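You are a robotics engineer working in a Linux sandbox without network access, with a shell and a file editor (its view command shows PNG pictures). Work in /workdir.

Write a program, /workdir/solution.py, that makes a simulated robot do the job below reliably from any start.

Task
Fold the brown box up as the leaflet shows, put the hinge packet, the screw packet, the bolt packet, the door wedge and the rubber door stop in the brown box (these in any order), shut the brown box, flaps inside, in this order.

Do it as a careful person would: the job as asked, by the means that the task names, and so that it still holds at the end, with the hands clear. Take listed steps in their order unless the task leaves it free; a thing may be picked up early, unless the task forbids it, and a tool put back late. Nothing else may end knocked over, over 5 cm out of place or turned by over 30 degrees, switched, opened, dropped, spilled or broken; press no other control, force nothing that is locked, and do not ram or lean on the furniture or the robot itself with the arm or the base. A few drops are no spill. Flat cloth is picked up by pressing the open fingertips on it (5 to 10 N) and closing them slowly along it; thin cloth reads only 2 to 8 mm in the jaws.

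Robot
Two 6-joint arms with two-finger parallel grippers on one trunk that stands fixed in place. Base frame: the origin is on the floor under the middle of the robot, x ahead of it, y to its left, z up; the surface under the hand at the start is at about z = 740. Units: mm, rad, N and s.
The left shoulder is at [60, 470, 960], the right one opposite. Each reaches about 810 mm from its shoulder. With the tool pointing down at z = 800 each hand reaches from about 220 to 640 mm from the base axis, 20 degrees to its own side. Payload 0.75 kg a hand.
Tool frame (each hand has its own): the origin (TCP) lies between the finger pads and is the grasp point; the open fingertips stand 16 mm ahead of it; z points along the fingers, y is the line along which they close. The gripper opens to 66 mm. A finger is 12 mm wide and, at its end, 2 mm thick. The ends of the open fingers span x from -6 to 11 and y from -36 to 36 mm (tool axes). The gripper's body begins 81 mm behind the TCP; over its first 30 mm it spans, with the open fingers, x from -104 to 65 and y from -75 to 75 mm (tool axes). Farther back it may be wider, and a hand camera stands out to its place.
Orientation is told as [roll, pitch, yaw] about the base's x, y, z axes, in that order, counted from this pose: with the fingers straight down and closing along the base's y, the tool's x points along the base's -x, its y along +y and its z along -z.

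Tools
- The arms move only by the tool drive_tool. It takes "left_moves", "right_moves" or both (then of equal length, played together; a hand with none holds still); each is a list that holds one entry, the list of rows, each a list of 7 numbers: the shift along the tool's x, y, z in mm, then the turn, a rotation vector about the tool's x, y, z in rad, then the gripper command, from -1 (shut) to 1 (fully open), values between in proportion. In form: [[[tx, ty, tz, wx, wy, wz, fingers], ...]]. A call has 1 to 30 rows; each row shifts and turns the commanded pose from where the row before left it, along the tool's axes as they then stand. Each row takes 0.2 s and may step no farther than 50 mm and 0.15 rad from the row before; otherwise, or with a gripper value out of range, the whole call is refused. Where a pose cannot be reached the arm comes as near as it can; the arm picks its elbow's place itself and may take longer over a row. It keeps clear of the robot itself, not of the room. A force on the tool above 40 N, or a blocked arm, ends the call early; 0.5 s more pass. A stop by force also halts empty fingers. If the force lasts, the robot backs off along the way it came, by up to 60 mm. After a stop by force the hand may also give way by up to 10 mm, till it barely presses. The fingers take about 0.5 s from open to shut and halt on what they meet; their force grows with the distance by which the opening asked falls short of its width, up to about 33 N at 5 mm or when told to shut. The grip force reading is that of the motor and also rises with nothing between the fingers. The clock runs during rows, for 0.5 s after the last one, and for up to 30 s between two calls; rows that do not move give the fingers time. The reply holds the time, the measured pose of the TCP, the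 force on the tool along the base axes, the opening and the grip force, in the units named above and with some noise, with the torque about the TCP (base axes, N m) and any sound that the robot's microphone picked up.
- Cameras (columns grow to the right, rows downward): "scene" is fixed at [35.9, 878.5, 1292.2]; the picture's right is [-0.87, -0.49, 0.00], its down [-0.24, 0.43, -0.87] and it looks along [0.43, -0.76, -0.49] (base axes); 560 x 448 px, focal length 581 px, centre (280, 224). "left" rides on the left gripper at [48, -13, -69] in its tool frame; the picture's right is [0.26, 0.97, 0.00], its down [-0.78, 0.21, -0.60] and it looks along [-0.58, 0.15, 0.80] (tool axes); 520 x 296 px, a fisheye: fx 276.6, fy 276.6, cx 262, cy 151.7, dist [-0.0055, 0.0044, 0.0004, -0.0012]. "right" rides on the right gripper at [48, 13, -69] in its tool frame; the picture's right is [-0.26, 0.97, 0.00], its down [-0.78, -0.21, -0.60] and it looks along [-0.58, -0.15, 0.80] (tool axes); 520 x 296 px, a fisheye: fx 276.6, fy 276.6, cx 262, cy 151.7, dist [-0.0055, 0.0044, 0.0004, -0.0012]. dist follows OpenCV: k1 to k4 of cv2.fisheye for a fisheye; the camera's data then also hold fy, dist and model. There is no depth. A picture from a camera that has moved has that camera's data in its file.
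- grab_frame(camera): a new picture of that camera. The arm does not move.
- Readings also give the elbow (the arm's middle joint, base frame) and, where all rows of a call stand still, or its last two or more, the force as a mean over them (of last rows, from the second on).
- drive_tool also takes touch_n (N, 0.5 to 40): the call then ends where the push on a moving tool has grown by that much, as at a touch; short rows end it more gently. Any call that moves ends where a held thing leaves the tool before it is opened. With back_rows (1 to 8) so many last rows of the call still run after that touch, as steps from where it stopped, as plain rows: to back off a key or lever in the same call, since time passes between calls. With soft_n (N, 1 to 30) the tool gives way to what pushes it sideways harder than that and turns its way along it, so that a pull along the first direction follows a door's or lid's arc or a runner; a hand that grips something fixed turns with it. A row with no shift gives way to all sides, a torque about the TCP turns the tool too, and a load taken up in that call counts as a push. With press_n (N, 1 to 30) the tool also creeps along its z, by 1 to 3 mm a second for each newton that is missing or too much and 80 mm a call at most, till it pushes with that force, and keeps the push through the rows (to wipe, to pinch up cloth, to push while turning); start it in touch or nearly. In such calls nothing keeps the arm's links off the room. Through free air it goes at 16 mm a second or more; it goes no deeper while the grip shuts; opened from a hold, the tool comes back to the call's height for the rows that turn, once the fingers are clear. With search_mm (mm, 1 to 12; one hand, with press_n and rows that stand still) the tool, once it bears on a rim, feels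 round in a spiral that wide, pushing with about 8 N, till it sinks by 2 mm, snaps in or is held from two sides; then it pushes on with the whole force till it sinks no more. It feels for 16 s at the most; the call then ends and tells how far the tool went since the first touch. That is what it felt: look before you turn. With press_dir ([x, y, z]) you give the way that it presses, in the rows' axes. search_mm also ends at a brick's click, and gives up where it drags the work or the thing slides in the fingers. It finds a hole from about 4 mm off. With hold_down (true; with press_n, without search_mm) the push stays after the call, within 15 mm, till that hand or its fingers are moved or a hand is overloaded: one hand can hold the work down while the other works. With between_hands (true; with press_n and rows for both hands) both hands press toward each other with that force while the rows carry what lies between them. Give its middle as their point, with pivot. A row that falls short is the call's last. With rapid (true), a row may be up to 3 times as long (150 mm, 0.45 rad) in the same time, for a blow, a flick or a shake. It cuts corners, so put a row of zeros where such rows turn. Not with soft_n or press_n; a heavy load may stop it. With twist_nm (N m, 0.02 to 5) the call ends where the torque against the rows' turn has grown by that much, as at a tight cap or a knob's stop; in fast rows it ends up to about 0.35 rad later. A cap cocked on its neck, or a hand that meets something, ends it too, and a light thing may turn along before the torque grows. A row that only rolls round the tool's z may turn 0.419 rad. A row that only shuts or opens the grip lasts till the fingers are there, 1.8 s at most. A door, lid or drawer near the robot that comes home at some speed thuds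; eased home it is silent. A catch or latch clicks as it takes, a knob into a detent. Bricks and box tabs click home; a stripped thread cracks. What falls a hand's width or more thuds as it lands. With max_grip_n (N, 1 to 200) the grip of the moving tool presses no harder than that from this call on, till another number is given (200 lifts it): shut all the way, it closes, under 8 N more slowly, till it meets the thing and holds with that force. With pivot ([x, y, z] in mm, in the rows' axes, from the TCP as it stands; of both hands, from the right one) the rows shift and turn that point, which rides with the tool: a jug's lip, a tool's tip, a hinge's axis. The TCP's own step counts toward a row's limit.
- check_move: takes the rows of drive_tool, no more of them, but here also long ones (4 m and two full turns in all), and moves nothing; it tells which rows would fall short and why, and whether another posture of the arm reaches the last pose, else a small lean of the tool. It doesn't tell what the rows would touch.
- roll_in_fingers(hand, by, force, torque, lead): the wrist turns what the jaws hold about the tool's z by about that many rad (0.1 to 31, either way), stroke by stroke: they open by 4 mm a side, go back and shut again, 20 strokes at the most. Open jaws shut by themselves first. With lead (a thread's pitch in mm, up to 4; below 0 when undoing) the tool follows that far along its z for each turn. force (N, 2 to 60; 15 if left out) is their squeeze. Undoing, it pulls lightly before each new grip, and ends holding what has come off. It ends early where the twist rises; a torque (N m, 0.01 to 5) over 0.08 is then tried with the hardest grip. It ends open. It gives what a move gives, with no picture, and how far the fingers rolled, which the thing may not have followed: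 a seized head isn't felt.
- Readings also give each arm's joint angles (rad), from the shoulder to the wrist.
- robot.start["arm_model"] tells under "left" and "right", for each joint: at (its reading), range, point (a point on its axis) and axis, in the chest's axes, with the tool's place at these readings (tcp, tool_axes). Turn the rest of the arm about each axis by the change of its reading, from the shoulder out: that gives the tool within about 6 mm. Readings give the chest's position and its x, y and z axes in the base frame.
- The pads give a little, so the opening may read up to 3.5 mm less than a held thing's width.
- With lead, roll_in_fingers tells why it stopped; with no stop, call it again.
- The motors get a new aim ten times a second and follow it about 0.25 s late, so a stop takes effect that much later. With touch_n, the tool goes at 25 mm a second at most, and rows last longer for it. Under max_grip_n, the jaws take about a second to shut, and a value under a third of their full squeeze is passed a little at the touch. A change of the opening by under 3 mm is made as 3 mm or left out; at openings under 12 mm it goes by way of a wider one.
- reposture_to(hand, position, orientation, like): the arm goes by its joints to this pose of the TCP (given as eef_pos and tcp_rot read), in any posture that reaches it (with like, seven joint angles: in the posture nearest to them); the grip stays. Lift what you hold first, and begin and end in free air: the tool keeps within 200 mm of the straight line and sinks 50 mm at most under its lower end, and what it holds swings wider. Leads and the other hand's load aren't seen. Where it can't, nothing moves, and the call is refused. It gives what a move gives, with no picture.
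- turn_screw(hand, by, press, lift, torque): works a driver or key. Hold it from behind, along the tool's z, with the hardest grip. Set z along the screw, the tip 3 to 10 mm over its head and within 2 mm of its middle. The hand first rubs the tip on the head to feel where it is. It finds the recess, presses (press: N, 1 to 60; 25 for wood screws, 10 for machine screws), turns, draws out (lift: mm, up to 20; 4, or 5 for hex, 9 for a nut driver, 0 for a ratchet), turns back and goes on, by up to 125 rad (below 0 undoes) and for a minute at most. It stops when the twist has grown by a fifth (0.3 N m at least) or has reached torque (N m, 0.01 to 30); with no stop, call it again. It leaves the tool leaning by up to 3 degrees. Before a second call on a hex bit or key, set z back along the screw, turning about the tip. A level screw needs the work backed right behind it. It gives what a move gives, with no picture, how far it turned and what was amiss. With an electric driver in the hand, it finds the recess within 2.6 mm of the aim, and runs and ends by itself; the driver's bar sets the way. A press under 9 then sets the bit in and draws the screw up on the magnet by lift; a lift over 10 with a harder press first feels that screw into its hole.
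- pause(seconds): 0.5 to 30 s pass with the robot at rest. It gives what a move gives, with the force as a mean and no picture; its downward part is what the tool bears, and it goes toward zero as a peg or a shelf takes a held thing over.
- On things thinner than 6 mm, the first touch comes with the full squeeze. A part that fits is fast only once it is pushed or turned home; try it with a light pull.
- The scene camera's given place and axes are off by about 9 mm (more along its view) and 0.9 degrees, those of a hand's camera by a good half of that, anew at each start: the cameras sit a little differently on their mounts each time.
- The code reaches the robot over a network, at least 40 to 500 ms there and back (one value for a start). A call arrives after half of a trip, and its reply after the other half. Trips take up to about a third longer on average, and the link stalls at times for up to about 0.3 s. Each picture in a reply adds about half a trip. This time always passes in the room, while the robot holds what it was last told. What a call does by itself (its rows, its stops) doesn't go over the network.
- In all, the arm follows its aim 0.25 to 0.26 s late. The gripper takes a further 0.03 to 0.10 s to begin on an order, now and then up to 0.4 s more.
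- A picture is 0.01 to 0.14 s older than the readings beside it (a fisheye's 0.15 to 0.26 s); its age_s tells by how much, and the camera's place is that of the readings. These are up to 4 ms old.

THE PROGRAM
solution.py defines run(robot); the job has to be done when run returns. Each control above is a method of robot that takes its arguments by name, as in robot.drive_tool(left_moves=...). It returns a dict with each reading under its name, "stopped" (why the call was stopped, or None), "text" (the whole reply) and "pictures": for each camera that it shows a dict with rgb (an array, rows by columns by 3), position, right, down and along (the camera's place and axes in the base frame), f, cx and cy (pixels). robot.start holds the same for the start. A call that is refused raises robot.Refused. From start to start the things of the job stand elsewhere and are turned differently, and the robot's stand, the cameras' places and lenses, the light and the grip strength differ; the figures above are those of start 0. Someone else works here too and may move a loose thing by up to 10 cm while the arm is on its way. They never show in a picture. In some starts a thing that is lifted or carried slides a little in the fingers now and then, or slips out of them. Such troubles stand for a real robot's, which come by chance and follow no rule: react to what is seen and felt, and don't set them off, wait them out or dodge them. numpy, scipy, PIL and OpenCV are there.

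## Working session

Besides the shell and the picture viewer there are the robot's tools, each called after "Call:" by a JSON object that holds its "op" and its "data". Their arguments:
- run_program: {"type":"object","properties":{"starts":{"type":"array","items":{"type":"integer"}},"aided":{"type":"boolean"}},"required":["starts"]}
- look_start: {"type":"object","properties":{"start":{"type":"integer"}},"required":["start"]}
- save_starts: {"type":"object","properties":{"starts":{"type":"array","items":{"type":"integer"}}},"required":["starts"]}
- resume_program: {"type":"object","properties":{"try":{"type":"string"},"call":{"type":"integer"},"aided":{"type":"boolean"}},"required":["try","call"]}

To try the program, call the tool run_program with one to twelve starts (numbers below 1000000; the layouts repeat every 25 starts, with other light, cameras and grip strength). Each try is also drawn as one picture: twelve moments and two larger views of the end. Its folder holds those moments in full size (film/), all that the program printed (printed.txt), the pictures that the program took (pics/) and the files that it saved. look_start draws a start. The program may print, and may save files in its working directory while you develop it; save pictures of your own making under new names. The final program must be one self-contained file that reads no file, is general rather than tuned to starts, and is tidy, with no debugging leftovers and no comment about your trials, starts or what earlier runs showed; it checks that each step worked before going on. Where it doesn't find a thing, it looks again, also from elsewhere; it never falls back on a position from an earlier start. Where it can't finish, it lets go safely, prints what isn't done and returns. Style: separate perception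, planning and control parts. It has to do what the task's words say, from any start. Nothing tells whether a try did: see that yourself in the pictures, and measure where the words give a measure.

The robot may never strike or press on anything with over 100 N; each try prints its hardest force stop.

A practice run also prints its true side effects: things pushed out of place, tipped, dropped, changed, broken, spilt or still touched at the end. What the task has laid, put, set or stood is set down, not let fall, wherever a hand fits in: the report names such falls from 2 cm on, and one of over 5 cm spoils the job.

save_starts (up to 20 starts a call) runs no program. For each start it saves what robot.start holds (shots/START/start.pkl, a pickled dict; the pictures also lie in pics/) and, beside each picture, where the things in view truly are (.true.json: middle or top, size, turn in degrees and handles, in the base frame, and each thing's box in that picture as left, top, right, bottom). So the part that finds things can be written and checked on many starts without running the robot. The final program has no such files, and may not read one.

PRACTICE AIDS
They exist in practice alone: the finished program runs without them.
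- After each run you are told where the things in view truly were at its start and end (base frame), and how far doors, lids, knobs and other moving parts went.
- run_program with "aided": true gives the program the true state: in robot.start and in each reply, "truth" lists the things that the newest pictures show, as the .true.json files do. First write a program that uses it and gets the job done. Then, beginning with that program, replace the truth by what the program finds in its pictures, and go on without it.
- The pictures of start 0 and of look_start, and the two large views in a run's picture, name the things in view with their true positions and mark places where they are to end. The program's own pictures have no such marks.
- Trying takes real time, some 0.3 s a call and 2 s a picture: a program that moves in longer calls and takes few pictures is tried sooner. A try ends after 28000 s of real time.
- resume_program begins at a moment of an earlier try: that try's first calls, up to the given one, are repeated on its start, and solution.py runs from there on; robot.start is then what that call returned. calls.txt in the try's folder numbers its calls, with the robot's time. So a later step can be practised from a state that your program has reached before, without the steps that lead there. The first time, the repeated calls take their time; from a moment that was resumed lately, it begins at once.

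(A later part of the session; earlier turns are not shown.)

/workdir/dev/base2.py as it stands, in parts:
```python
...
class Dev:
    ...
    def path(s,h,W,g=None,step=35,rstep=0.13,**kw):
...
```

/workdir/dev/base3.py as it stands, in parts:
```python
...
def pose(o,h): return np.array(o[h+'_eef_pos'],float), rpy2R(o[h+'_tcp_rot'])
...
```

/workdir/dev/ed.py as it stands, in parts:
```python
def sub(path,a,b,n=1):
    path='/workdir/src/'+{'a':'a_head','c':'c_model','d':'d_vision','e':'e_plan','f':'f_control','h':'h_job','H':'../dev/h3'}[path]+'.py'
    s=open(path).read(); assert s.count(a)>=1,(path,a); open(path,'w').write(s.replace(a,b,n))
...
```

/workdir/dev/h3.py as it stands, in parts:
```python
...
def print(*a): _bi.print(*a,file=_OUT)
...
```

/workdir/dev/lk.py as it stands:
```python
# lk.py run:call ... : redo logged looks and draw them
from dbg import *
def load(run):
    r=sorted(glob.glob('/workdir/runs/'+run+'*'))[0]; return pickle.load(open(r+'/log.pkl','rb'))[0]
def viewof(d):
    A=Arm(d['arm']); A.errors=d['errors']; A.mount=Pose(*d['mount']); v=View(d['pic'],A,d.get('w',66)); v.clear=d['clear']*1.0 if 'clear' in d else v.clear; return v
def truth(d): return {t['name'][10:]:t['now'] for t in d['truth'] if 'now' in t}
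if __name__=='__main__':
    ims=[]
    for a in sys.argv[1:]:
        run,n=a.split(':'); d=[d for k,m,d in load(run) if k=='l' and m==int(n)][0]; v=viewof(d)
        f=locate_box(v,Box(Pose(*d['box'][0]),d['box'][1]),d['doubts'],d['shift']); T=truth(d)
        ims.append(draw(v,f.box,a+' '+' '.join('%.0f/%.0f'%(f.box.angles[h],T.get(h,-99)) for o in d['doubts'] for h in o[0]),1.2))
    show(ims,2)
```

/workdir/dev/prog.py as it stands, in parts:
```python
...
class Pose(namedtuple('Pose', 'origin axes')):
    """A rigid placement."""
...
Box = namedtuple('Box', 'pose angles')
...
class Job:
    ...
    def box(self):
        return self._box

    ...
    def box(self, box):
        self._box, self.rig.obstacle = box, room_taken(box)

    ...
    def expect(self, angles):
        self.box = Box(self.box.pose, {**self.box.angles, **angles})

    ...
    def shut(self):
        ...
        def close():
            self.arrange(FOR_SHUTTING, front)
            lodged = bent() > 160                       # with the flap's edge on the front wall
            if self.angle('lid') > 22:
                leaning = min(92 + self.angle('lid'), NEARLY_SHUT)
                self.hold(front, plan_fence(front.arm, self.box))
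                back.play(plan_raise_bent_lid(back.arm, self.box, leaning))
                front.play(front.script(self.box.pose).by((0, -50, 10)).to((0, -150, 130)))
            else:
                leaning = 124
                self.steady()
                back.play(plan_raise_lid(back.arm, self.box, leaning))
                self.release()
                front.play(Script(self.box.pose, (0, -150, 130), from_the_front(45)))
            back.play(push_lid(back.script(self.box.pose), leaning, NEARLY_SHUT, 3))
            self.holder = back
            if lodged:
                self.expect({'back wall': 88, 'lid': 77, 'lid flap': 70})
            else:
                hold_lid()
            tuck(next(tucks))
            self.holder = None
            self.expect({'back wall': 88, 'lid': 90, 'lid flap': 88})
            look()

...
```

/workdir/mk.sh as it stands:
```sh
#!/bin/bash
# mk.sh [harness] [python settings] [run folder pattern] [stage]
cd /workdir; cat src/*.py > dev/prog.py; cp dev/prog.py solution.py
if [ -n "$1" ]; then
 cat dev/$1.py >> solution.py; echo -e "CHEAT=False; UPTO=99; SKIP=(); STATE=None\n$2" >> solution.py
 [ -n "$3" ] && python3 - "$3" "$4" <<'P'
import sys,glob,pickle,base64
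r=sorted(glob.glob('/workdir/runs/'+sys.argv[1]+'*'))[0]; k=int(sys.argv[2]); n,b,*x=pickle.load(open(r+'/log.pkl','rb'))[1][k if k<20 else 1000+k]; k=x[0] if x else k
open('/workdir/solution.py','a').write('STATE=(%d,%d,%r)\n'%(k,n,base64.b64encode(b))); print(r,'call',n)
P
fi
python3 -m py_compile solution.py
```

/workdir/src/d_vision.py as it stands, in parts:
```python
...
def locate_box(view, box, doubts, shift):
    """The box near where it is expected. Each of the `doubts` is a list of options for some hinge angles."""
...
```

```bash
cd /workdir; grep -n "DEBUG\|\.opening" dev/h3.py | cut -c1-260; python - <<'E'
import sys; sys.path.insert(0,'dev')
from ed import *
sub('h',"""            self.expect({'back wall': 88, 'lid': 90, 'lid flap': 88})
""","")
E
sed -n 385,421p src/d_vision.py; ./mk.sh; cd dev; cat > t31.py <<'E'
from lk import *
import sys
for name,lo,hi in (('079_start73',150,270),('079_start52',150,600)):
    for k,m,d in load(name):
        if k=='l' and lo<m<hi and d['doubts']:
            v=viewof(d); T=truth(d); res=[]
            for old in (1,0):
                if old: t=v.tint; v.tint=v.chroma
                else: v.tint=t
                f=locate_box(v,Box(Pose(*d['box'][0]),d['box'][1]),d['doubts'],d['shift'])
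                res.append('%s s%.2f '%(np.round(f.box.pose.origin[:2]),f.support)+' '.join('%.0f'%f.box.angles[h] for o in d['doubts'] for h in o[0]))
            print(name[-2:],m,' | '.join(res),' true',' '.join('%s %.0f'%(h[-9:],T.get(h,-99)) for o in d['doubts'] for h in o[0]),flush=True)
E
timeout 170 python t31.py
```

```text
39:    _S['log'].append(('l',_S['n'],dict(pic=view.lens,arm=view.arm.name,errors=view.arm.errors.copy(),mount=tuple(view.arm.mount),box=(tuple(box.pose),box.angles),doubts=D,w=view.opening,clear=view.clear>0,shift=shift,truth=_S['truth'],fit=(tuple(f.box.pose)
49:    if f: print(_S['n'],name[:6],'%.0f,%.0f,%.0f'%(*f.pose.origin[:2],f.pose.yaw),*((T['centre'][:2]-f.pose.origin[:2],round((T['yaw']-f.pose.yaw+90)%180-90)) if T else ()),'' if f.stance is STANCES[name][0] else 'SIDE',round(DEBUG[-1],2))

def find_fitting(view, name, floor, on_card=False):
    """The named fitting if the view shows all of it, else None."""
    full_area = np.prod(np.ptp(STANCES[name][0].corners, axis=0)[:2])
    found = []
    for mask in masks_for(view, name, on_card):
        for contour in cv2.findContours(mask, cv2.RETR_LIST, cv2.CHAIN_APPROX_NONE)[0]:
            if len(contour) < 40 or cv2.contourArea(contour, True) > 0:
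                continue
            hull = cv2.convexHull(contour)
            outline, area = hull[:, 0].astype(float), cv2.contourArea(hull)
            spot = view.on_plane(outline.mean(0), floor + 10)
            scale = view.lens['f'] / np.linalg.norm(spot - view.camera.origin)
            if scale < 0.5 or not 0.3 < area / scale ** 2 / full_area < 2.2 or sample(view.clear, outline).min() < 0.5 \
                    or cv2.contourArea(contour) < 0.8 * area * (name not in PACKETS) or not on_the_table(spot):
                continue
            if name == 'door wedge' and is_printed(view, outline):
                continue
            for rarity, stance in enumerate(STANCES[name]):
                pose, misfit = fit_outline(view, outline, stance.corners, floor)
                found.append((misfit / (0.7 + 0.6 * scale) * (1.6 if rarity else 1), Fitting(name, stance, pose)))
    misfit, fitting = min(found, key=lambda pair: pair[0], default=(np.inf, None))
    DEBUG.append(misfit)
    return fitting if misfit < 1.2 else None


def is_printed(view, outline):
    """Whether a brown shape has white paper around it, like the drawings on the leaflet."""
    middle = outline.mean(0)
    around = sample(view.rgb[..., 2], middle + 2 * (outline - middle))
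    return np.percentile(around, 65) > 0.95 * np.percentile(sample(view.rgb[..., 0], middle + 0.5 * (outline - middle)), 80)


def on_the_table(point):
    return 150 < point[0] < 800 and abs(point[1]) < 750
DEBUG=[]
73 152 [377.  54.] s0.97 29 | [377.  54.] s0.97 29  true left side 29
73 161 [375.  52.] s0.96 47 | [375.  52.] s0.96 47  true left side 46
73 169 [369.  52.] s0.97 72 | [369.  52.] s0.97 72  true left side 71
73 181 [370.  52.] s0.92 88 -16 -15 | [370.  52.] s0.92 88 -16 -15  true ight side -99 front ear -16  back ear -16
73 188 [368.  52.] s0.94 86 -12 -12 | [368.  52.] s0.94 86 -12 -12  true left side -99 front ear -99  back ear -12
73 207 [384. -28.] s0.96 85 | [384. -28.] s0.96 85  true  back ear 85
73 213 [383. -27.] s0.93 84 | [383. -27.] s0.93 84  true  back ear 84
73 231 [389.  61.] s0.97 99 | [389.  61.] s0.98 87  true front ear 86
73 237 [389.  59.] s0.98 56 | [389.  59.] s0.98 86  true front ear -99
73 243 [387.  61.] s0.99 58 | [387.  61.] s0.99 92  true front ear -99
73 249 [390.  61.] s0.89 58 | [390.  61.] s0.90 93  true front ear -99
73 255 [398.  61.] s0.95 60 | [398.  61.] s0.98 94  true front ear -99
73 261 [404.  61.] s0.98 63 | [404.  61.] s0.98 94  true front ear -99
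52 159 [379. -54.] s0.96 22 | [379. -54.] s0.96 22  true ight side 24
52 169 [371. -51.] s0.97 32 | [371. -51.] s0.97 33  true ight side 34
52 178 [368. -48.] s0.97 51 | [368. -48.] s0.97 51  true ight side 51
52 186 [367. -48.] s0.98 71 | [367. -48.] s0.98 71  true ight side 71
52 199 [368. -48.] s0.96 86 -17 -18 | [368. -48.] s0.96 86 -17 -18  true left side -99 front ear -16  back ear -16
52 208 [366. -49.] s0.95 86 -13 -13 | [366. -49.] s0.94 86 -13 -13  true ight side -99 front ear -99  back ear -12
52 227 [381.  22.] s0.94 86 | [381.  22.] s0.94 86  true  back ear 86
52 234 [381.  22.] s0.94 84 | [381.  22.] s0.94 84  true  back ear 84
52 252 [394. -61.] s0.97 86 | [394. -61.] s0.97 86  true front ear 86
52 258 [394. -61.] s0.97 87 | [394. -61.] s0.97 86  true front ear -99
52 269 [395. -61.] s0.98 0 7 2 | [395. -61.] s0.98 1 5 2  true ront wall -0 wall top 9 nner wall 1
52 278 [396. -60.] s0.99 1 12 3 | [396. -59.] s0.98 1 12 3  true ront wall -0 wall top 14 nner wall 4
52 287 [398. -55.] s0.96 -1 22 6 | [398. -55.] s0.96 -1 22 6  true ront wall -0 wall top 18 nner wall 5
52 301 [397. -59.] s0.97 28 44 20 | [397. -59.] s0.97 28 44 20  true ront wall 26 wall top -99 nner wall -99
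52 317 [397. -54.] s0.93 90 89 93 | [397. -54.] s0.93 90 88 93  true ront wall 90 wall top 79 nner wall 100
52 321 [397. -54.] s0.90 89 91 94 | [397. -54.] s0.90 89 91 94  true ront wall 89 wall top 90 nner wall 89
52 336 [400.  20.] s0.99 27 | [400.  20.] s0.99 27  true  lid wing 25
52 346 [401.  20.] s0.98 52 | [401.  20.] s0.98 52  true  lid wing 50
52 356 [396.  24.] s0.88 96 | [396.  24.] s0.88 96  true  lid wing 97
52 367 [390.  21.] s0.97 9 | [390.  21.] s0.97 9  true  lid wing 10
52 376 [388.  19.] s0.98 33 | [388.  19.] s0.98 32  true  lid wing 31
52 385 [384.  18.] s0.96 72 | [384.  18.] s0.96 72  true  lid wing 70
52 393 [387.  17.] s0.97 97 | [387.  17.] s0.97 97  true  lid wing 96
52 402 [389.  16.] s0.95 27 | [389.  16.] s0.95 27  true lid flap 27
52 411 [389.  14.] s0.95 51 | [389.  14.] s0.95 51  true lid flap 52
52 419 [391.  13.] s0.96 73 | [391.  13.] s0.96 73  true lid flap 73
52 431 [393.  12.] s0.96 19 | [393.  12.] s0.96 19  true back wall 20
52 438 [390.  12.] s0.87 39 3 | [389.  11.] s0.87 37 6  true back wall -99 lid -99
52 510 [392.   3.] s0.85 39 0 | [392.   3.] s0.85 39 0  true back wall 34 lid -99
52 522 [394.   0.] s0.72 90 69 78 | [394.   0.] s0.72 90 69 78  true back wall 90 lid 68 lid flap 73
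52 531 [394.  -1.] s0.85 87 88 91 | [394.  -1.] s0.85 87 88 91  true back wall 87 lid 92 lid flap 87
52 535 [393.  -1.] s0.83 88 87 91 91 | [393.  -1.] s0.83 88 87 71 71  true back wall -99 lid 92 lid flap 87 lid flap 87
```

```bash
cd /workdir; cat mk.sh; ls src; wc -l src/*; grep -n "DEBUG\|self.opening\|view.opening" src/* dev/h3.py
```

```text
#!/bin/bash
# mk.sh [harness] [python settings] [run folder pattern] [stage]
cd /workdir; cat src/*.py > dev/prog.py; cp dev/prog.py solution.py
if [ -n "$1" ]; then
 cat dev/$1.py >> solution.py; echo -e "CHEAT=False; UPTO=99; SKIP=(); STATE=None\n$2" >> solution.py
 [ -n "$3" ] && python3 - "$3" "$4" <<'P'
import sys,glob,pickle,base64
r=sorted(glob.glob('/workdir/runs/'+sys.argv[1]+'*'))[0]; k=int(sys.argv[2]); n,b,*x=pickle.load(open(r+'/log.pkl','rb'))[1][k if k<20 else 1000+k]; k=x[0] if x else k
open('/workdir/solution.py','a').write('STATE=(%d,%d,%r)\n'%(k,n,base64.b64encode(b))); print(r,'call',n)
P
fi
python3 -m py_compile solution.py
a_head.py
c_model.py
d_vision.py
e_plan.py
f_control.py
h_job.py
   203 src/a_head.py
   173 src/c_model.py
   420 src/d_vision.py
   737 src/e_plan.py
   234 src/f_control.py
   744 src/h_job.py
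  2511 total
src/d_vision.py:23:        self.arm, self.lens, self.opening = arm, picture, opening
src/d_vision.py:407:    DEBUG.append(misfit)
src/d_vision.py:420:DEBUG=[]
dev/h3.py:39:    _S['log'].append(('l',_S['n'],dict(pic=view.lens,arm=view.arm.name,errors=view.arm.errors.copy(),mount=tuple(view.arm.mount),box=(tuple(box.pose),box.angles),doubts=D,w=view.opening,clear=view.clear>0,shift=shift,truth=_S['truth'],fit=(tuple(f.box.pose),f.box.angles))))
dev/h3.py:49:    if f: print(_S['n'],name[:6],'%.0f,%.0f,%.0f'%(*f.pose.origin[:2],f.pose.yaw),*((T['centre'][:2]-f.pose.origin[:2],round((T['yaw']-f.pose.yaw+90)%180-90)) if T else ()),'' if f.stance is STANCES[name][0] else 'SIDE',round(DEBUG[-1],2))
```

```bash
cd /workdir; cat src/d_vision.py
```

```text
# ======================================================================================
# Perception
# ======================================================================================

def stated_camera(picture):
    u, _, v = np.linalg.svd(np.column_stack([picture[axis] for axis in ('right', 'down', 'along')]))
    return Pose(vec(*picture['position']), u @ v)


def sample(image, pixels):
    return map_coordinates(image, [pixels[..., 1], pixels[..., 0]], order=1, mode='nearest')


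def ramp(value, low, high):
    return np.clip((value - low) / (high - low), 0, 1)


class View:
    """One picture of a hand camera and where it was taken from."""

    def __init__(self, picture, arm, opening=OPEN):
        self.arm, self.lens, self.opening = arm, picture, opening
        self.joints = arm.inverse(stated_camera(picture).then(arm.mount.inverse()))
        self.camera = arm.true_camera(self.joints)
        self.clear = self._beside_fingers(picture['rgb'].shape[:2], opening)
        rgb = picture['rgb'].astype(np.float32)
        red, blue = rgb[..., 0], rgb[..., 2]
        overexposed = ramp(red - max(240, np.percentile(red, 98)), -11, -3)
        red += overexposed * np.maximum(0, np.minimum(1.4 * blue - red, 1.2 * (red - blue)))
        self.rgb = cv2.GaussianBlur(rgb, (0, 0), 0.7)
        self.grey = self.rgb.mean(2)
        warmth = self.rgb[..., 0] - self.rgb[..., 2]
        warmest = warmth >= np.percentile(warmth, 92)
        level = np.median(self.grey[warmest])
        self.brightness = self.grey / level
        self.warmth = warmth / level
        self.chroma = warmth / (self.grey + 0.35 * level)
        cast = 1.35 * max(0, 0.27 - np.median(self.chroma[warmest]))         # of a camera in which the card looks pale
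        self.tint = (warmth + cast * self.grey) / (self.grey + 0.35 * level)
        self.light = np.log(self.brightness + 0.05)

    def tool_pixels(self, points):
        return self.project(self.arm.mount.nudged(self.arm.errors[10:]).inward(points))

    def _beside_fingers(self, shape, opening):
        """1 where the picture is not hidden by the hand's own fingers, else 0."""
        back = np.linspace(0, 78, 7)[:, None]
        outline = np.vstack([(vec(8.2, 0, 16) + back * vec(0.255, 0.3, -1))[::-1],
                             vec(-2, 0, 16) + back * vec(-0.18, 0, -1), vec(0, 30, -75)]) + Y * opening / 2
        hidden = np.zeros(shape, np.uint8)
        for sign in (1, -1):
            cv2.fillPoly(hidden, [np.int32(self.tool_pixels(outline * [1, sign, 1]))], 1)
        return np.pad(1.0 - cv2.dilate(hidden, np.ones((13, 13)))[4:-4, 4:-4], 4)

    def hide(self, tool, opening):
        """Leave out what lies behind the other hand, whose tool has this pose."""
        def layer(z, x0, x1, y):
            return [(x, side, z) for x in np.linspace(x0, x1, 4) for side in (y, -y)]

        fingers = layer(16, -8, 13, opening / 2 + 4) + layer(-81, -22, 32, opening / 2 + 34)
        for part in (fingers, layer(-60, -125, 105, 60) + layer(-81, -30, 30, 85) + layer(-230, -60, 60, 50)):
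            points = self.camera.inward(tool.outward(part))
            points = points[points[:, 2] > 0]
            if len(points) > 2:
                cv2.fillConvexPoly(self.clear, cv2.convexHull(np.int32(self.project(points))), 0)

    def project(self, points):
        """Pixels of points given in the camera's frame."""
        radius = np.hypot(points[..., 0], points[..., 1]) + 1e-9
        angle = np.arctan2(radius, points[..., 2])
        bent = angle * np.polyval([*self.lens['dist'][::-1], 1], angle ** 2)
        return points[..., :2] * (self.lens['f'] * bent / radius)[..., None] + (self.lens['cx'], self.lens['cy'])

    def pixels(self, points):
        return self.project(self.camera.inward(points))

    def on_plane(self, pixels, height):
        """Where the rays of these pixels meet a level plane."""
        flat = (np.asarray(pixels, float) - (self.lens['cx'], self.lens['cy'])) / self.lens['f']
        bent = np.linalg.norm(flat, axis=-1, keepdims=True) + 1e-9
        angle = bent / np.polyval([*self.lens['dist'][::-1], 1], bent ** 2)
        rays = np.concatenate([flat / bent * np.sin(angle), np.cos(angle)], -1) @ self.camera.axes.T
        return self.camera.origin + rays * (height - self.camera.origin[2]) / np.minimum(rays[..., 2:], -1e-3)


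class Edges:
    """The edges of the box that a view should show: outlines, edges between two faces, and creases."""

    OUTLINE, BETWEEN, CREASE = range(3)

    def __init__(self, view, box, panels=NAMES, in_picture=True):
        self.view, shape = view, Shape(box.angles)
        eye = box.pose.inward(view.camera.origin)
        chosen = np.flatnonzero(np.isin(EDGE_PANEL, [NAMES.index(name) for name in panels]))
        if in_picture:
            chosen = chosen[sample(view.clear, view.pixels(box.pose.outward(shape.edge_points(chosen)))) > 0.5]
        points, own = shape.edge_points(chosen), EDGE_PANEL[chosen]
        depth = np.linalg.norm(points - eye, axis=1)
        across = np.cross(shape.edge_tangents(chosen), points - eye)
        across *= (depth / view.lens['f'] / (np.linalg.norm(across, axis=1) + 1e-9))[:, None]
        far_a, near_a, near_b, far_b = (shape.trace(eye, points + across * px) for px in (-3, -0.4, 0.4, 3))
        seen = (np.minimum(near_a[1], near_b[1]) > depth - 3) & ((near_a[0] == own) | (near_b[0] == own))
        card = np.array([hit[0] >= 0 for hit in (far_a, near_a, near_b, far_b)])
        outline = (card[0] == card[1]) & (card[2] == card[3]) & (card[1] != card[2])

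        def unlike(a, b):
            with np.errstate(invalid='ignore'):
                return (np.sum(a[2] * b[2], 1) < 0.9) | ((a[0] != b[0]) & (np.abs(a[1] - b[1]) > 8))

        between = card.all(0) & unlike(near_a, near_b) & unlike(far_a, far_b)
        crease = card.all(0) & EDGE_CREASE[chosen] & ~unlike(far_a, far_b) & (far_a[2][:, 2] > 0.95) \
            & (EDGE_POINT[chosen, 2] > 0)
        keep = seen & (outline | between | crease)
        self.chosen = chosen[keep]
        self.kind = np.select([outline, between], [self.OUTLINE, self.BETWEEN], self.CREASE)[keep]
        self.points = points[keep]
        self.across = (across * np.where(card[1], 1, -1)[:, None])[keep]        # one pixel long, off the card
        self.scale = view.lens['f'] / depth[keep]                               # pixels per mm

    def in_picture(self, box):
        """Pixels of the edge points and the unit normals there."""
        points = Shape(box.angles).edge_points(self.chosen)
        at, beside, ahead = (self.view.pixels(box.pose.outward(points + shift)) for shift in
                             (0, self.across, Shape(box.angles).edge_tangents(self.chosen)))
        normals = (ahead - at)[:, ::-1] * (1, -1)
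        normals *= (np.sign(np.sum(normals * (beside - at), 1)) / (np.linalg.norm(normals, axis=1) + 1e-9))[:, None]
        return at, normals

    def strength(self, at, normals, offsets):
        """How much each place along each normal looks like its kind of edge; 1 is a clear edge."""
        view, result = self.view, np.zeros((len(at), len(offsets)))
        for kind in np.unique(self.kind):
            mine = self.kind == kind

            def read(image, shift):
                return sample(image, at[mine, None] + normals[mine, None] * (offsets + shift)[..., None])

            if kind == self.OUTLINE:
                by_colour = (read(view.warmth, -1) - read(view.warmth, 1)) / 0.12 \
                    * ramp(read(view.chroma, -2) - read(view.chroma, 2), 0.04, 0.12)
                by_glare = (read(view.light, -1) - read(view.light, 1)) / 0.3 \
                    * ramp(read(view.rgb[..., 1], -2), 205, 225) * ramp(read(view.tint, -2), 0.08, 0.12)
                value = np.maximum(by_colour, by_glare) * ramp(read(view.brightness, 3), 0.2, 0.3)
            elif kind == self.BETWEEN:
                value = np.abs(read(view.light, -1) - read(view.light, 1)) / 0.12 \
                    * ramp(np.minimum(read(view.tint, -2.5), read(view.tint, 2.5)), 0.12, 0.2)
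            else:
                mm = self.scale[mine, None]
                value = (np.minimum(read(view.light, -4 * mm), read(view.light, 4 * mm))
                         - (read(view.light, -mm) + read(view.light, mm)) / 2) / 0.04
            result[mine] = value * (read(view.clear, 0) > 0.5)
        return result

    def match(self, box, window):
        """The best edge near each point: its pixel, the normal and a weight."""
        at, normals = self.in_picture(box)
        offsets = np.linspace(-window, window, 2 * int(min(window * 4, 24)) + 1)
        strength = self.strength(at, normals, offsets)
        best = (np.maximum(strength, 0) * (1 - 0.3 * (offsets / window) ** 2)).argmax(1)
        weight = ramp(strength[np.arange(len(at)), best], 0.3, 0.9) * (np.abs(offsets[best]) < window)
        weight *= vec(1, 0.5, 0.4 * (window < 5))[self.kind]
        return at + normals * offsets[best, None], normals, weight

    def unhidden(self, box):
        """Which points have nothing dark, such as the other hand, before or behind them."""
        at, normals = self.in_picture(box)
        return np.minimum(*(sample(self.view.brightness, at + normals * px) for px in (-3, 3))) > 0.27

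    def support(self, box, window=1.5):
        """For each point, how clearly the picture has an edge there (0 to 1)."""
        at, normals = self.in_picture(box)
        return ramp(self.strength(at, normals, np.linspace(-window, window, 5)).max(1), 0.3, 0.9)


Fit = namedtuple('Fit', 'box covariance support count')


def refine(view, box, hinges=(), spread=(20, 20, 2, 0.005, 0.005, 0.1), windows=(8, 5, 3, 2), panels=NAMES):
    """Fit the box's pose and some hinge angles to the edges near the given guess.

    `spread` is how far the pose may be off (shifts and turns in the box's own axes), `hinges` how far their angles.
    """
    hinges = dict(hinges)
    spread = np.r_[spread, list(hinges.values())]
    x = np.zeros(len(spread))

    def moved(x):
        return Box(box.pose.nudged(x[:6]), {**box.angles, **{h: box.angles.get(h, 0) + d for h, d in zip(hinges, x[6:])}})

    information = np.diag(spread ** -2.0)
    for window in windows:
        edges = Edges(view, moved(x), panels)
        if len(edges.chosen) < 12:
            return Fit(box, np.diag(spread ** 2), 0.0, 0)
        found, normals, weight = edges.match(moved(x), window)

        def misses(x):
            trial = moved(x)
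            return np.sum((view.pixels(trial.pose.outward(Shape(trial.angles).edge_points(edges.chosen))) - found) * normals, 1)

        miss = misses(x)
        steps = np.r_[[0.05] * 3, [2e-4] * 3, [0.05] * len(hinges)]
        slope = np.column_stack([(misses(x + step) - miss) / step.sum() for step in np.diag(steps)])
        change = np.zeros(len(x))
        for tolerance in np.geomspace(window, max(0.5, window / 6), 6):
            trust = weight / (1 + ((miss + slope @ change) / tolerance) ** 2) / max(1.0, window / 3) ** 2
            information = slope.T @ (slope * trust[:, None]) + np.diag(spread ** -2.0)
            change = -np.linalg.solve(information, slope.T @ (trust * miss) + x / spread ** 2)
        x += change
    support = edges.support(moved(x))[(edges.kind == Edges.OUTLINE) & edges.unhidden(moved(x))]
    return Fit(moved(x), np.linalg.inv(information), support.sum() / max(1, len(support)), support.sum())


def search(view, box, shift, yaws, step, panels=NAMES, best=1):
    """Guesses from sliding and turning the box over the table till its outline lies on the card's."""
    edges = Edges(view, box, panels, in_picture=shift < 30)
    outline = np.flatnonzero(edges.kind == Edges.OUTLINE)
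    outline = outline[::max(1, len(outline) // 110)]
    margin = (edges.across * edges.scale[:, None])[outline] * step * 0.7
    probes = np.stack([edges.points[outline] - margin, edges.points[outline] + margin])
    grid = np.arange(-(shift // step), shift // step + 1) * step
    shifts = np.array([(x, y, 0) for x in grid for y in grid])
    guesses = []
    for yaw in yaws:
        axes = turn(UP, yaw) @ box.pose.axes
        pixels = view.pixels((probes @ axes.T + box.pose.origin)[None] + shifts[:, None, None])
        column, row = np.moveaxis(np.clip(pixels.round().astype(int), 0, np.array(view.grey.shape[::-1]) - 1), -1, 0)
        chroma, clear = view.chroma[row, column], view.clear[row, column].min(1)
        scores = np.sum((ramp(chroma[:, 0] - chroma[:, 1], 0.03, 0.12) - 0.35) * clear, 1)
        guesses.append((scores.max(), Box(Pose(box.pose.origin + shifts[scores.argmax()], axes), box.angles)))
    return [guess for _, guess in sorted(guesses, key=lambda pair: -pair[0])[:best]]


def find_flat_blank(view):
    """The flat blank anywhere before the robot, seen from an arm that is not calibrated yet."""
    middle = vec(0, 70, 0)
    fits = []
    for heading in range(0, 360, 20):
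        axes = turn(UP, heading)
        start = Box(Pose(vec(410, 0, TABLE) - axes @ middle, axes), {})
        for guess in search(view, start, 220, (-7, 0, 7), 14):
            fits.append(refine(view, guess, spread=(30, 30, 15, 0.06, 0.06, 0.2), windows=(24, 16, 10)))
    fits = sorted(fits, key=lambda fit: -fit.count)[:4]
    fits = [refine(view, fit.box, spread=(30, 30, 15, 0.06, 0.06, 0.2), windows=(10, 6, 4, 2)) for fit in fits]
    return max(fits, key=lambda fit: fit.count * fit.support)


def likeliest(view, box, options):
    """The box with those hinge angles, out of some options, for which the picture shows most of the panels' edges."""
    def score(angles):
        trial = Box(box.pose, {**box.angles, **angles})
        edges = Edges(view, trial, family(angles))
        if not len(edges.chosen):
            return 0
        worth = vec(1, 0.6, 0)[edges.kind] * edges.unhidden(trial)
        surprise = max(min(40, abs(angle - box.angles.get(hinge, 0))) for hinge, angle in angles.items())
        return np.sum((edges.support(trial) - 0.45) * worth) - (surprise / 25) ** 2

    return Box(box.pose, {**box.angles, **max(options, key=score)})


def between(hinge, low, high):
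    return [{hinge: angle} for angle in np.arange(low, high + 1, 2.5)]


def locate_box(view, box, doubts, shift):
    """The box near where it is expected. Each of the `doubts` is a list of options for some hinge angles."""
    unsure = {hinge for options in doubts for hinge in options[0]}
    box = Box(Pose.on_table(*box.pose.origin[:2], box.pose.yaw), box.angles)
    steady = [name for name in NAMES if name not in family(unsure)]
    step = 2 + shift / 12
    yaws = np.arange(-(shift // step // 2), shift // step // 2 + 1) * step * 0.6
    fits = [refine(view, guess, windows=(2 * step + 2, 6, 4, 2), panels=steady)
            for guess in search(view, box, shift, yaws, step, steady, best=2)]
    box = max(fits, key=lambda fit: fit.count * fit.support).box
    for options in doubts:
        box = likeliest(view, box, options)
    hinges = {name: 5.0 if name in unsure else 1.5 for name in NAMES if name in unsure or box.angles.get(name)}
    return refine(view, box, hinges, windows=(4, 3, 2))


LOOSE = (30, 30, 15, 0.06, 0.06, 0.2)


def track_flat_blank(view, pose, shift):
    """The flat blank near where it is expected, with all six degrees of freedom left to the picture."""
    guesses = search(view, Box(pose, {}), shift, np.linspace(-shift / 6, shift / 6, 5), shift / 7, best=2)
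    fits = [refine(view, guess, spread=LOOSE, windows=(shift / 3 + 4, 10, 6, 4, 2, 2)) for guess in guesses]
    return max(fits, key=lambda fit: fit.count * fit.support)


class Calibration:
    """Finds the arms' misreadings from many views of the blank while it lies still."""

    SPREAD = np.r_[[0.035] * 6, 0.003, 0.005, 0.015, 0.015, [4.0] * 3, [0.008] * 3]
    PLAY = np.diag(np.r_[[0.7] * 3, [0.002] * 3] ** 2)

    def __init__(self, arms):
        self.arms, self.sightings, self.fingertips, self.blank = arms, [], [], None

    def add(self, view, fit):
        seen = view.camera.inverse().then(fit.box.pose)
        whitening = np.linalg.inv(np.linalg.cholesky(fit.covariance * 4 + self.PLAY))
        self.sightings.append((view, seen, whitening))
        self.blank = self.blank or Pose.on_table(*fit.box.pose.origin[:2], fit.box.pose.yaw)
        self.solve()

    def add_fingertips(self, arm):
        """The fingertips' corners, as they stand out dark against what the views have had behind them."""
        views = [view for view, _, _ in self.sightings if view.arm is arm]
        background = np.percentile([view.brightness for view in views], 80, axis=0)
        for y, way in ((-34.0, (1, -1)), (32.6, (-0.3, -1))):
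            corner = vec(8.2, y * arm.side, 16)
            left, top = views[0].tool_pixels(corner).astype(int) - 24
            window = background[top:top + 49, left:left + 49]
            dark = np.argwhere(window < np.percentile(window, [2, 75]).mean())[:, ::-1]
            found = dark[np.argmax(dark @ (way[0] * arm.side, way[1]))]
            if found.min() > 0 and found.max() < 48:
                self.fingertips.append((views[0], corner, found + (left, top)))
        self.solve()

    def misses(self):
        rows = []
        for view, seen, whitening in self.sightings:
            off = view.arm.true_camera(view.joints).then(seen).inverse().then(self.blank)
            rows.append(whitening @ np.r_[off.origin, cv2.Rodrigues(off.axes)[0].ravel()])
        return np.array(rows)

    def solve(self):
        def residuals(x):
            self.blank = Pose.on_table(*x[:3])
            for arm, errors in zip(self.arms, x[3:].reshape(-1, 16)):
                arm.errors = errors * self.SPREAD
            tips = [(view.tool_pixels(corner) - pixel) / 1.2 for view, corner, pixel in self.fingertips]
            return np.concatenate([self.misses().ravel(), x[3:], *tips])

        start = np.concatenate([self.blank.origin[:2], [self.blank.yaw], *(arm.errors / self.SPREAD for arm in self.arms)])
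        residuals(least_squares(residuals, start, loss='soft_l1', f_scale=2, max_nfev=8).x)


def standing_out(image, size=81):
    """By how much each pixel of a logarithmic picture exceeds its surroundings."""
    scaled = np.clip((image - np.median(image)) * 100 + 128, 0, 255)
    return (scaled - cv2.medianBlur(scaled.round().astype(np.uint8), size)) / 100


def masks_for(view, name, on_card):
    """Where the picture has the colour of a fitting, judged more and less strictly.

    Glare bleaches the wedge to the colour of the card; it then shows by its bright top and its dark ends.
    """
    red, green, blue = np.moveaxis(np.log(view.rgb + 12), -1, 0)
    yellow = np.minimum(red, green) - blue - 2 * np.maximum(red - green, 0)
    darkness = np.percentile(green[view.clear > 0], 70) - green
    image, levels = {'hinge packet': (blue - red, (0.05, 0.2, 0.35)),
                     'bolt packet': (green - np.maximum(red, blue), (0.06, 0.11, 0.17)),
                     'screw packet': (yellow, (0.2, 0.35, 0.5)),
                     'door wedge': ((red - blue) * (yellow < 0.3), np.arange(0.34, 0.95, 0.06)),
                     'rubber door stop': (darkness * (view.chroma < 0.2), np.arange(0.3, 1.4, 0.13))}[name]
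    masks = [image > level for level in levels]
    if name == 'door wedge' and on_card:
        bright, brown = standing_out(green), standing_out(image)
        masks += [((bright > level) | (brown > 0.1)) & (image > 0.2) for level in (0.01, 0.035, 0.06, 0.09)]
    return [cv2.morphologyEx(mask.astype(np.uint8), cv2.MORPH_CLOSE, np.ones((3, 3))) for mask in masks]


def fit_outline(view, outline, corners, floor):
    """The pose on a level floor in which a convex thing has this outline, and the misfit in pixels."""
    ways = np.array([(cos(a), sin(a)) for a in range(0, 360, 10)])
    wanted = (outline @ ways.T).max(0)
    origin = view.on_plane((outline.min(0) + outline.max(0)) / 2, floor + corners[:, 2].max() / 2)
    origin[2], yaw = floor, 0.0
    for span, step in ((180, 10), (180, 6), (5, 0.5)):
        yaws = yaw + np.arange(-span, span, step)
        turned = np.array([corners @ turn(UP, each).T for each in yaws])
        reach, along_x, along_y = ((view.pixels(turned + origin + shift) @ ways.T).max(1) for shift in (0, X, Y))
        slope = np.stack([along_x - reach, along_y - reach, np.ones_like(reach)], -1)
        steps = np.linalg.solve(slope.mT @ slope + np.diag([1e-6, 1e-6, 12]), slope.mT @ (wanted - reach)[..., None])
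        misfit = np.sqrt(np.mean((wanted - reach - (slope @ steps)[..., 0]) ** 2, 1))
        best = misfit.argmin()
        origin, yaw = origin + np.r_[np.clip(steps[best, :2, 0], -40, 40), 0], yaws[best]
    return Pose(origin, turn(UP, yaw)), misfit[best]


def find_fitting(view, name, floor, on_card=False):
    """The named fitting if the view shows all of it, else None."""
    full_area = np.prod(np.ptp(STANCES[name][0].corners, axis=0)[:2])
    found = []
    for mask in masks_for(view, name, on_card):
        for contour in cv2.findContours(mask, cv2.RETR_LIST, cv2.CHAIN_APPROX_NONE)[0]:
            if len(contour) < 40 or cv2.contourArea(contour, True) > 0:
                continue
            hull = cv2.convexHull(contour)
            outline, area = hull[:, 0].astype(float), cv2.contourArea(hull)
            spot = view.on_plane(outline.mean(0), floor + 10)
            scale = view.lens['f'] / np.linalg.norm(spot - view.camera.origin)
            if scale < 0.5 or not 0.3 < area / scale ** 2 / full_area < 2.2 or sample(view.clear, outline).min() < 0.5 \
                    or cv2.contourArea(contour) < 0.8 * area * (name not in PACKETS) or not on_the_table(spot):
                continue
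            if name == 'door wedge' and is_printed(view, outline):
                continue
            for rarity, stance in enumerate(STANCES[name]):
                pose, misfit = fit_outline(view, outline, stance.corners, floor)
                found.append((misfit / (0.7 + 0.6 * scale) * (1.6 if rarity else 1), Fitting(name, stance, pose)))
    misfit, fitting = min(found, key=lambda pair: pair[0], default=(np.inf, None))
    DEBUG.append(misfit)
    return fitting if misfit < 1.2 else None


def is_printed(view, outline):
    """Whether a brown shape has white paper around it, like the drawings on the leaflet."""
    middle = outline.mean(0)
    around = sample(view.rgb[..., 2], middle + 2 * (outline - middle))
    return np.percentile(around, 65) > 0.95 * np.percentile(sample(view.rgb[..., 0], middle + 0.5 * (outline - middle)), 80)


def on_the_table(point):
    return 150 < point[0] < 800 and abs(point[1]) < 750
DEBUG=[]
```

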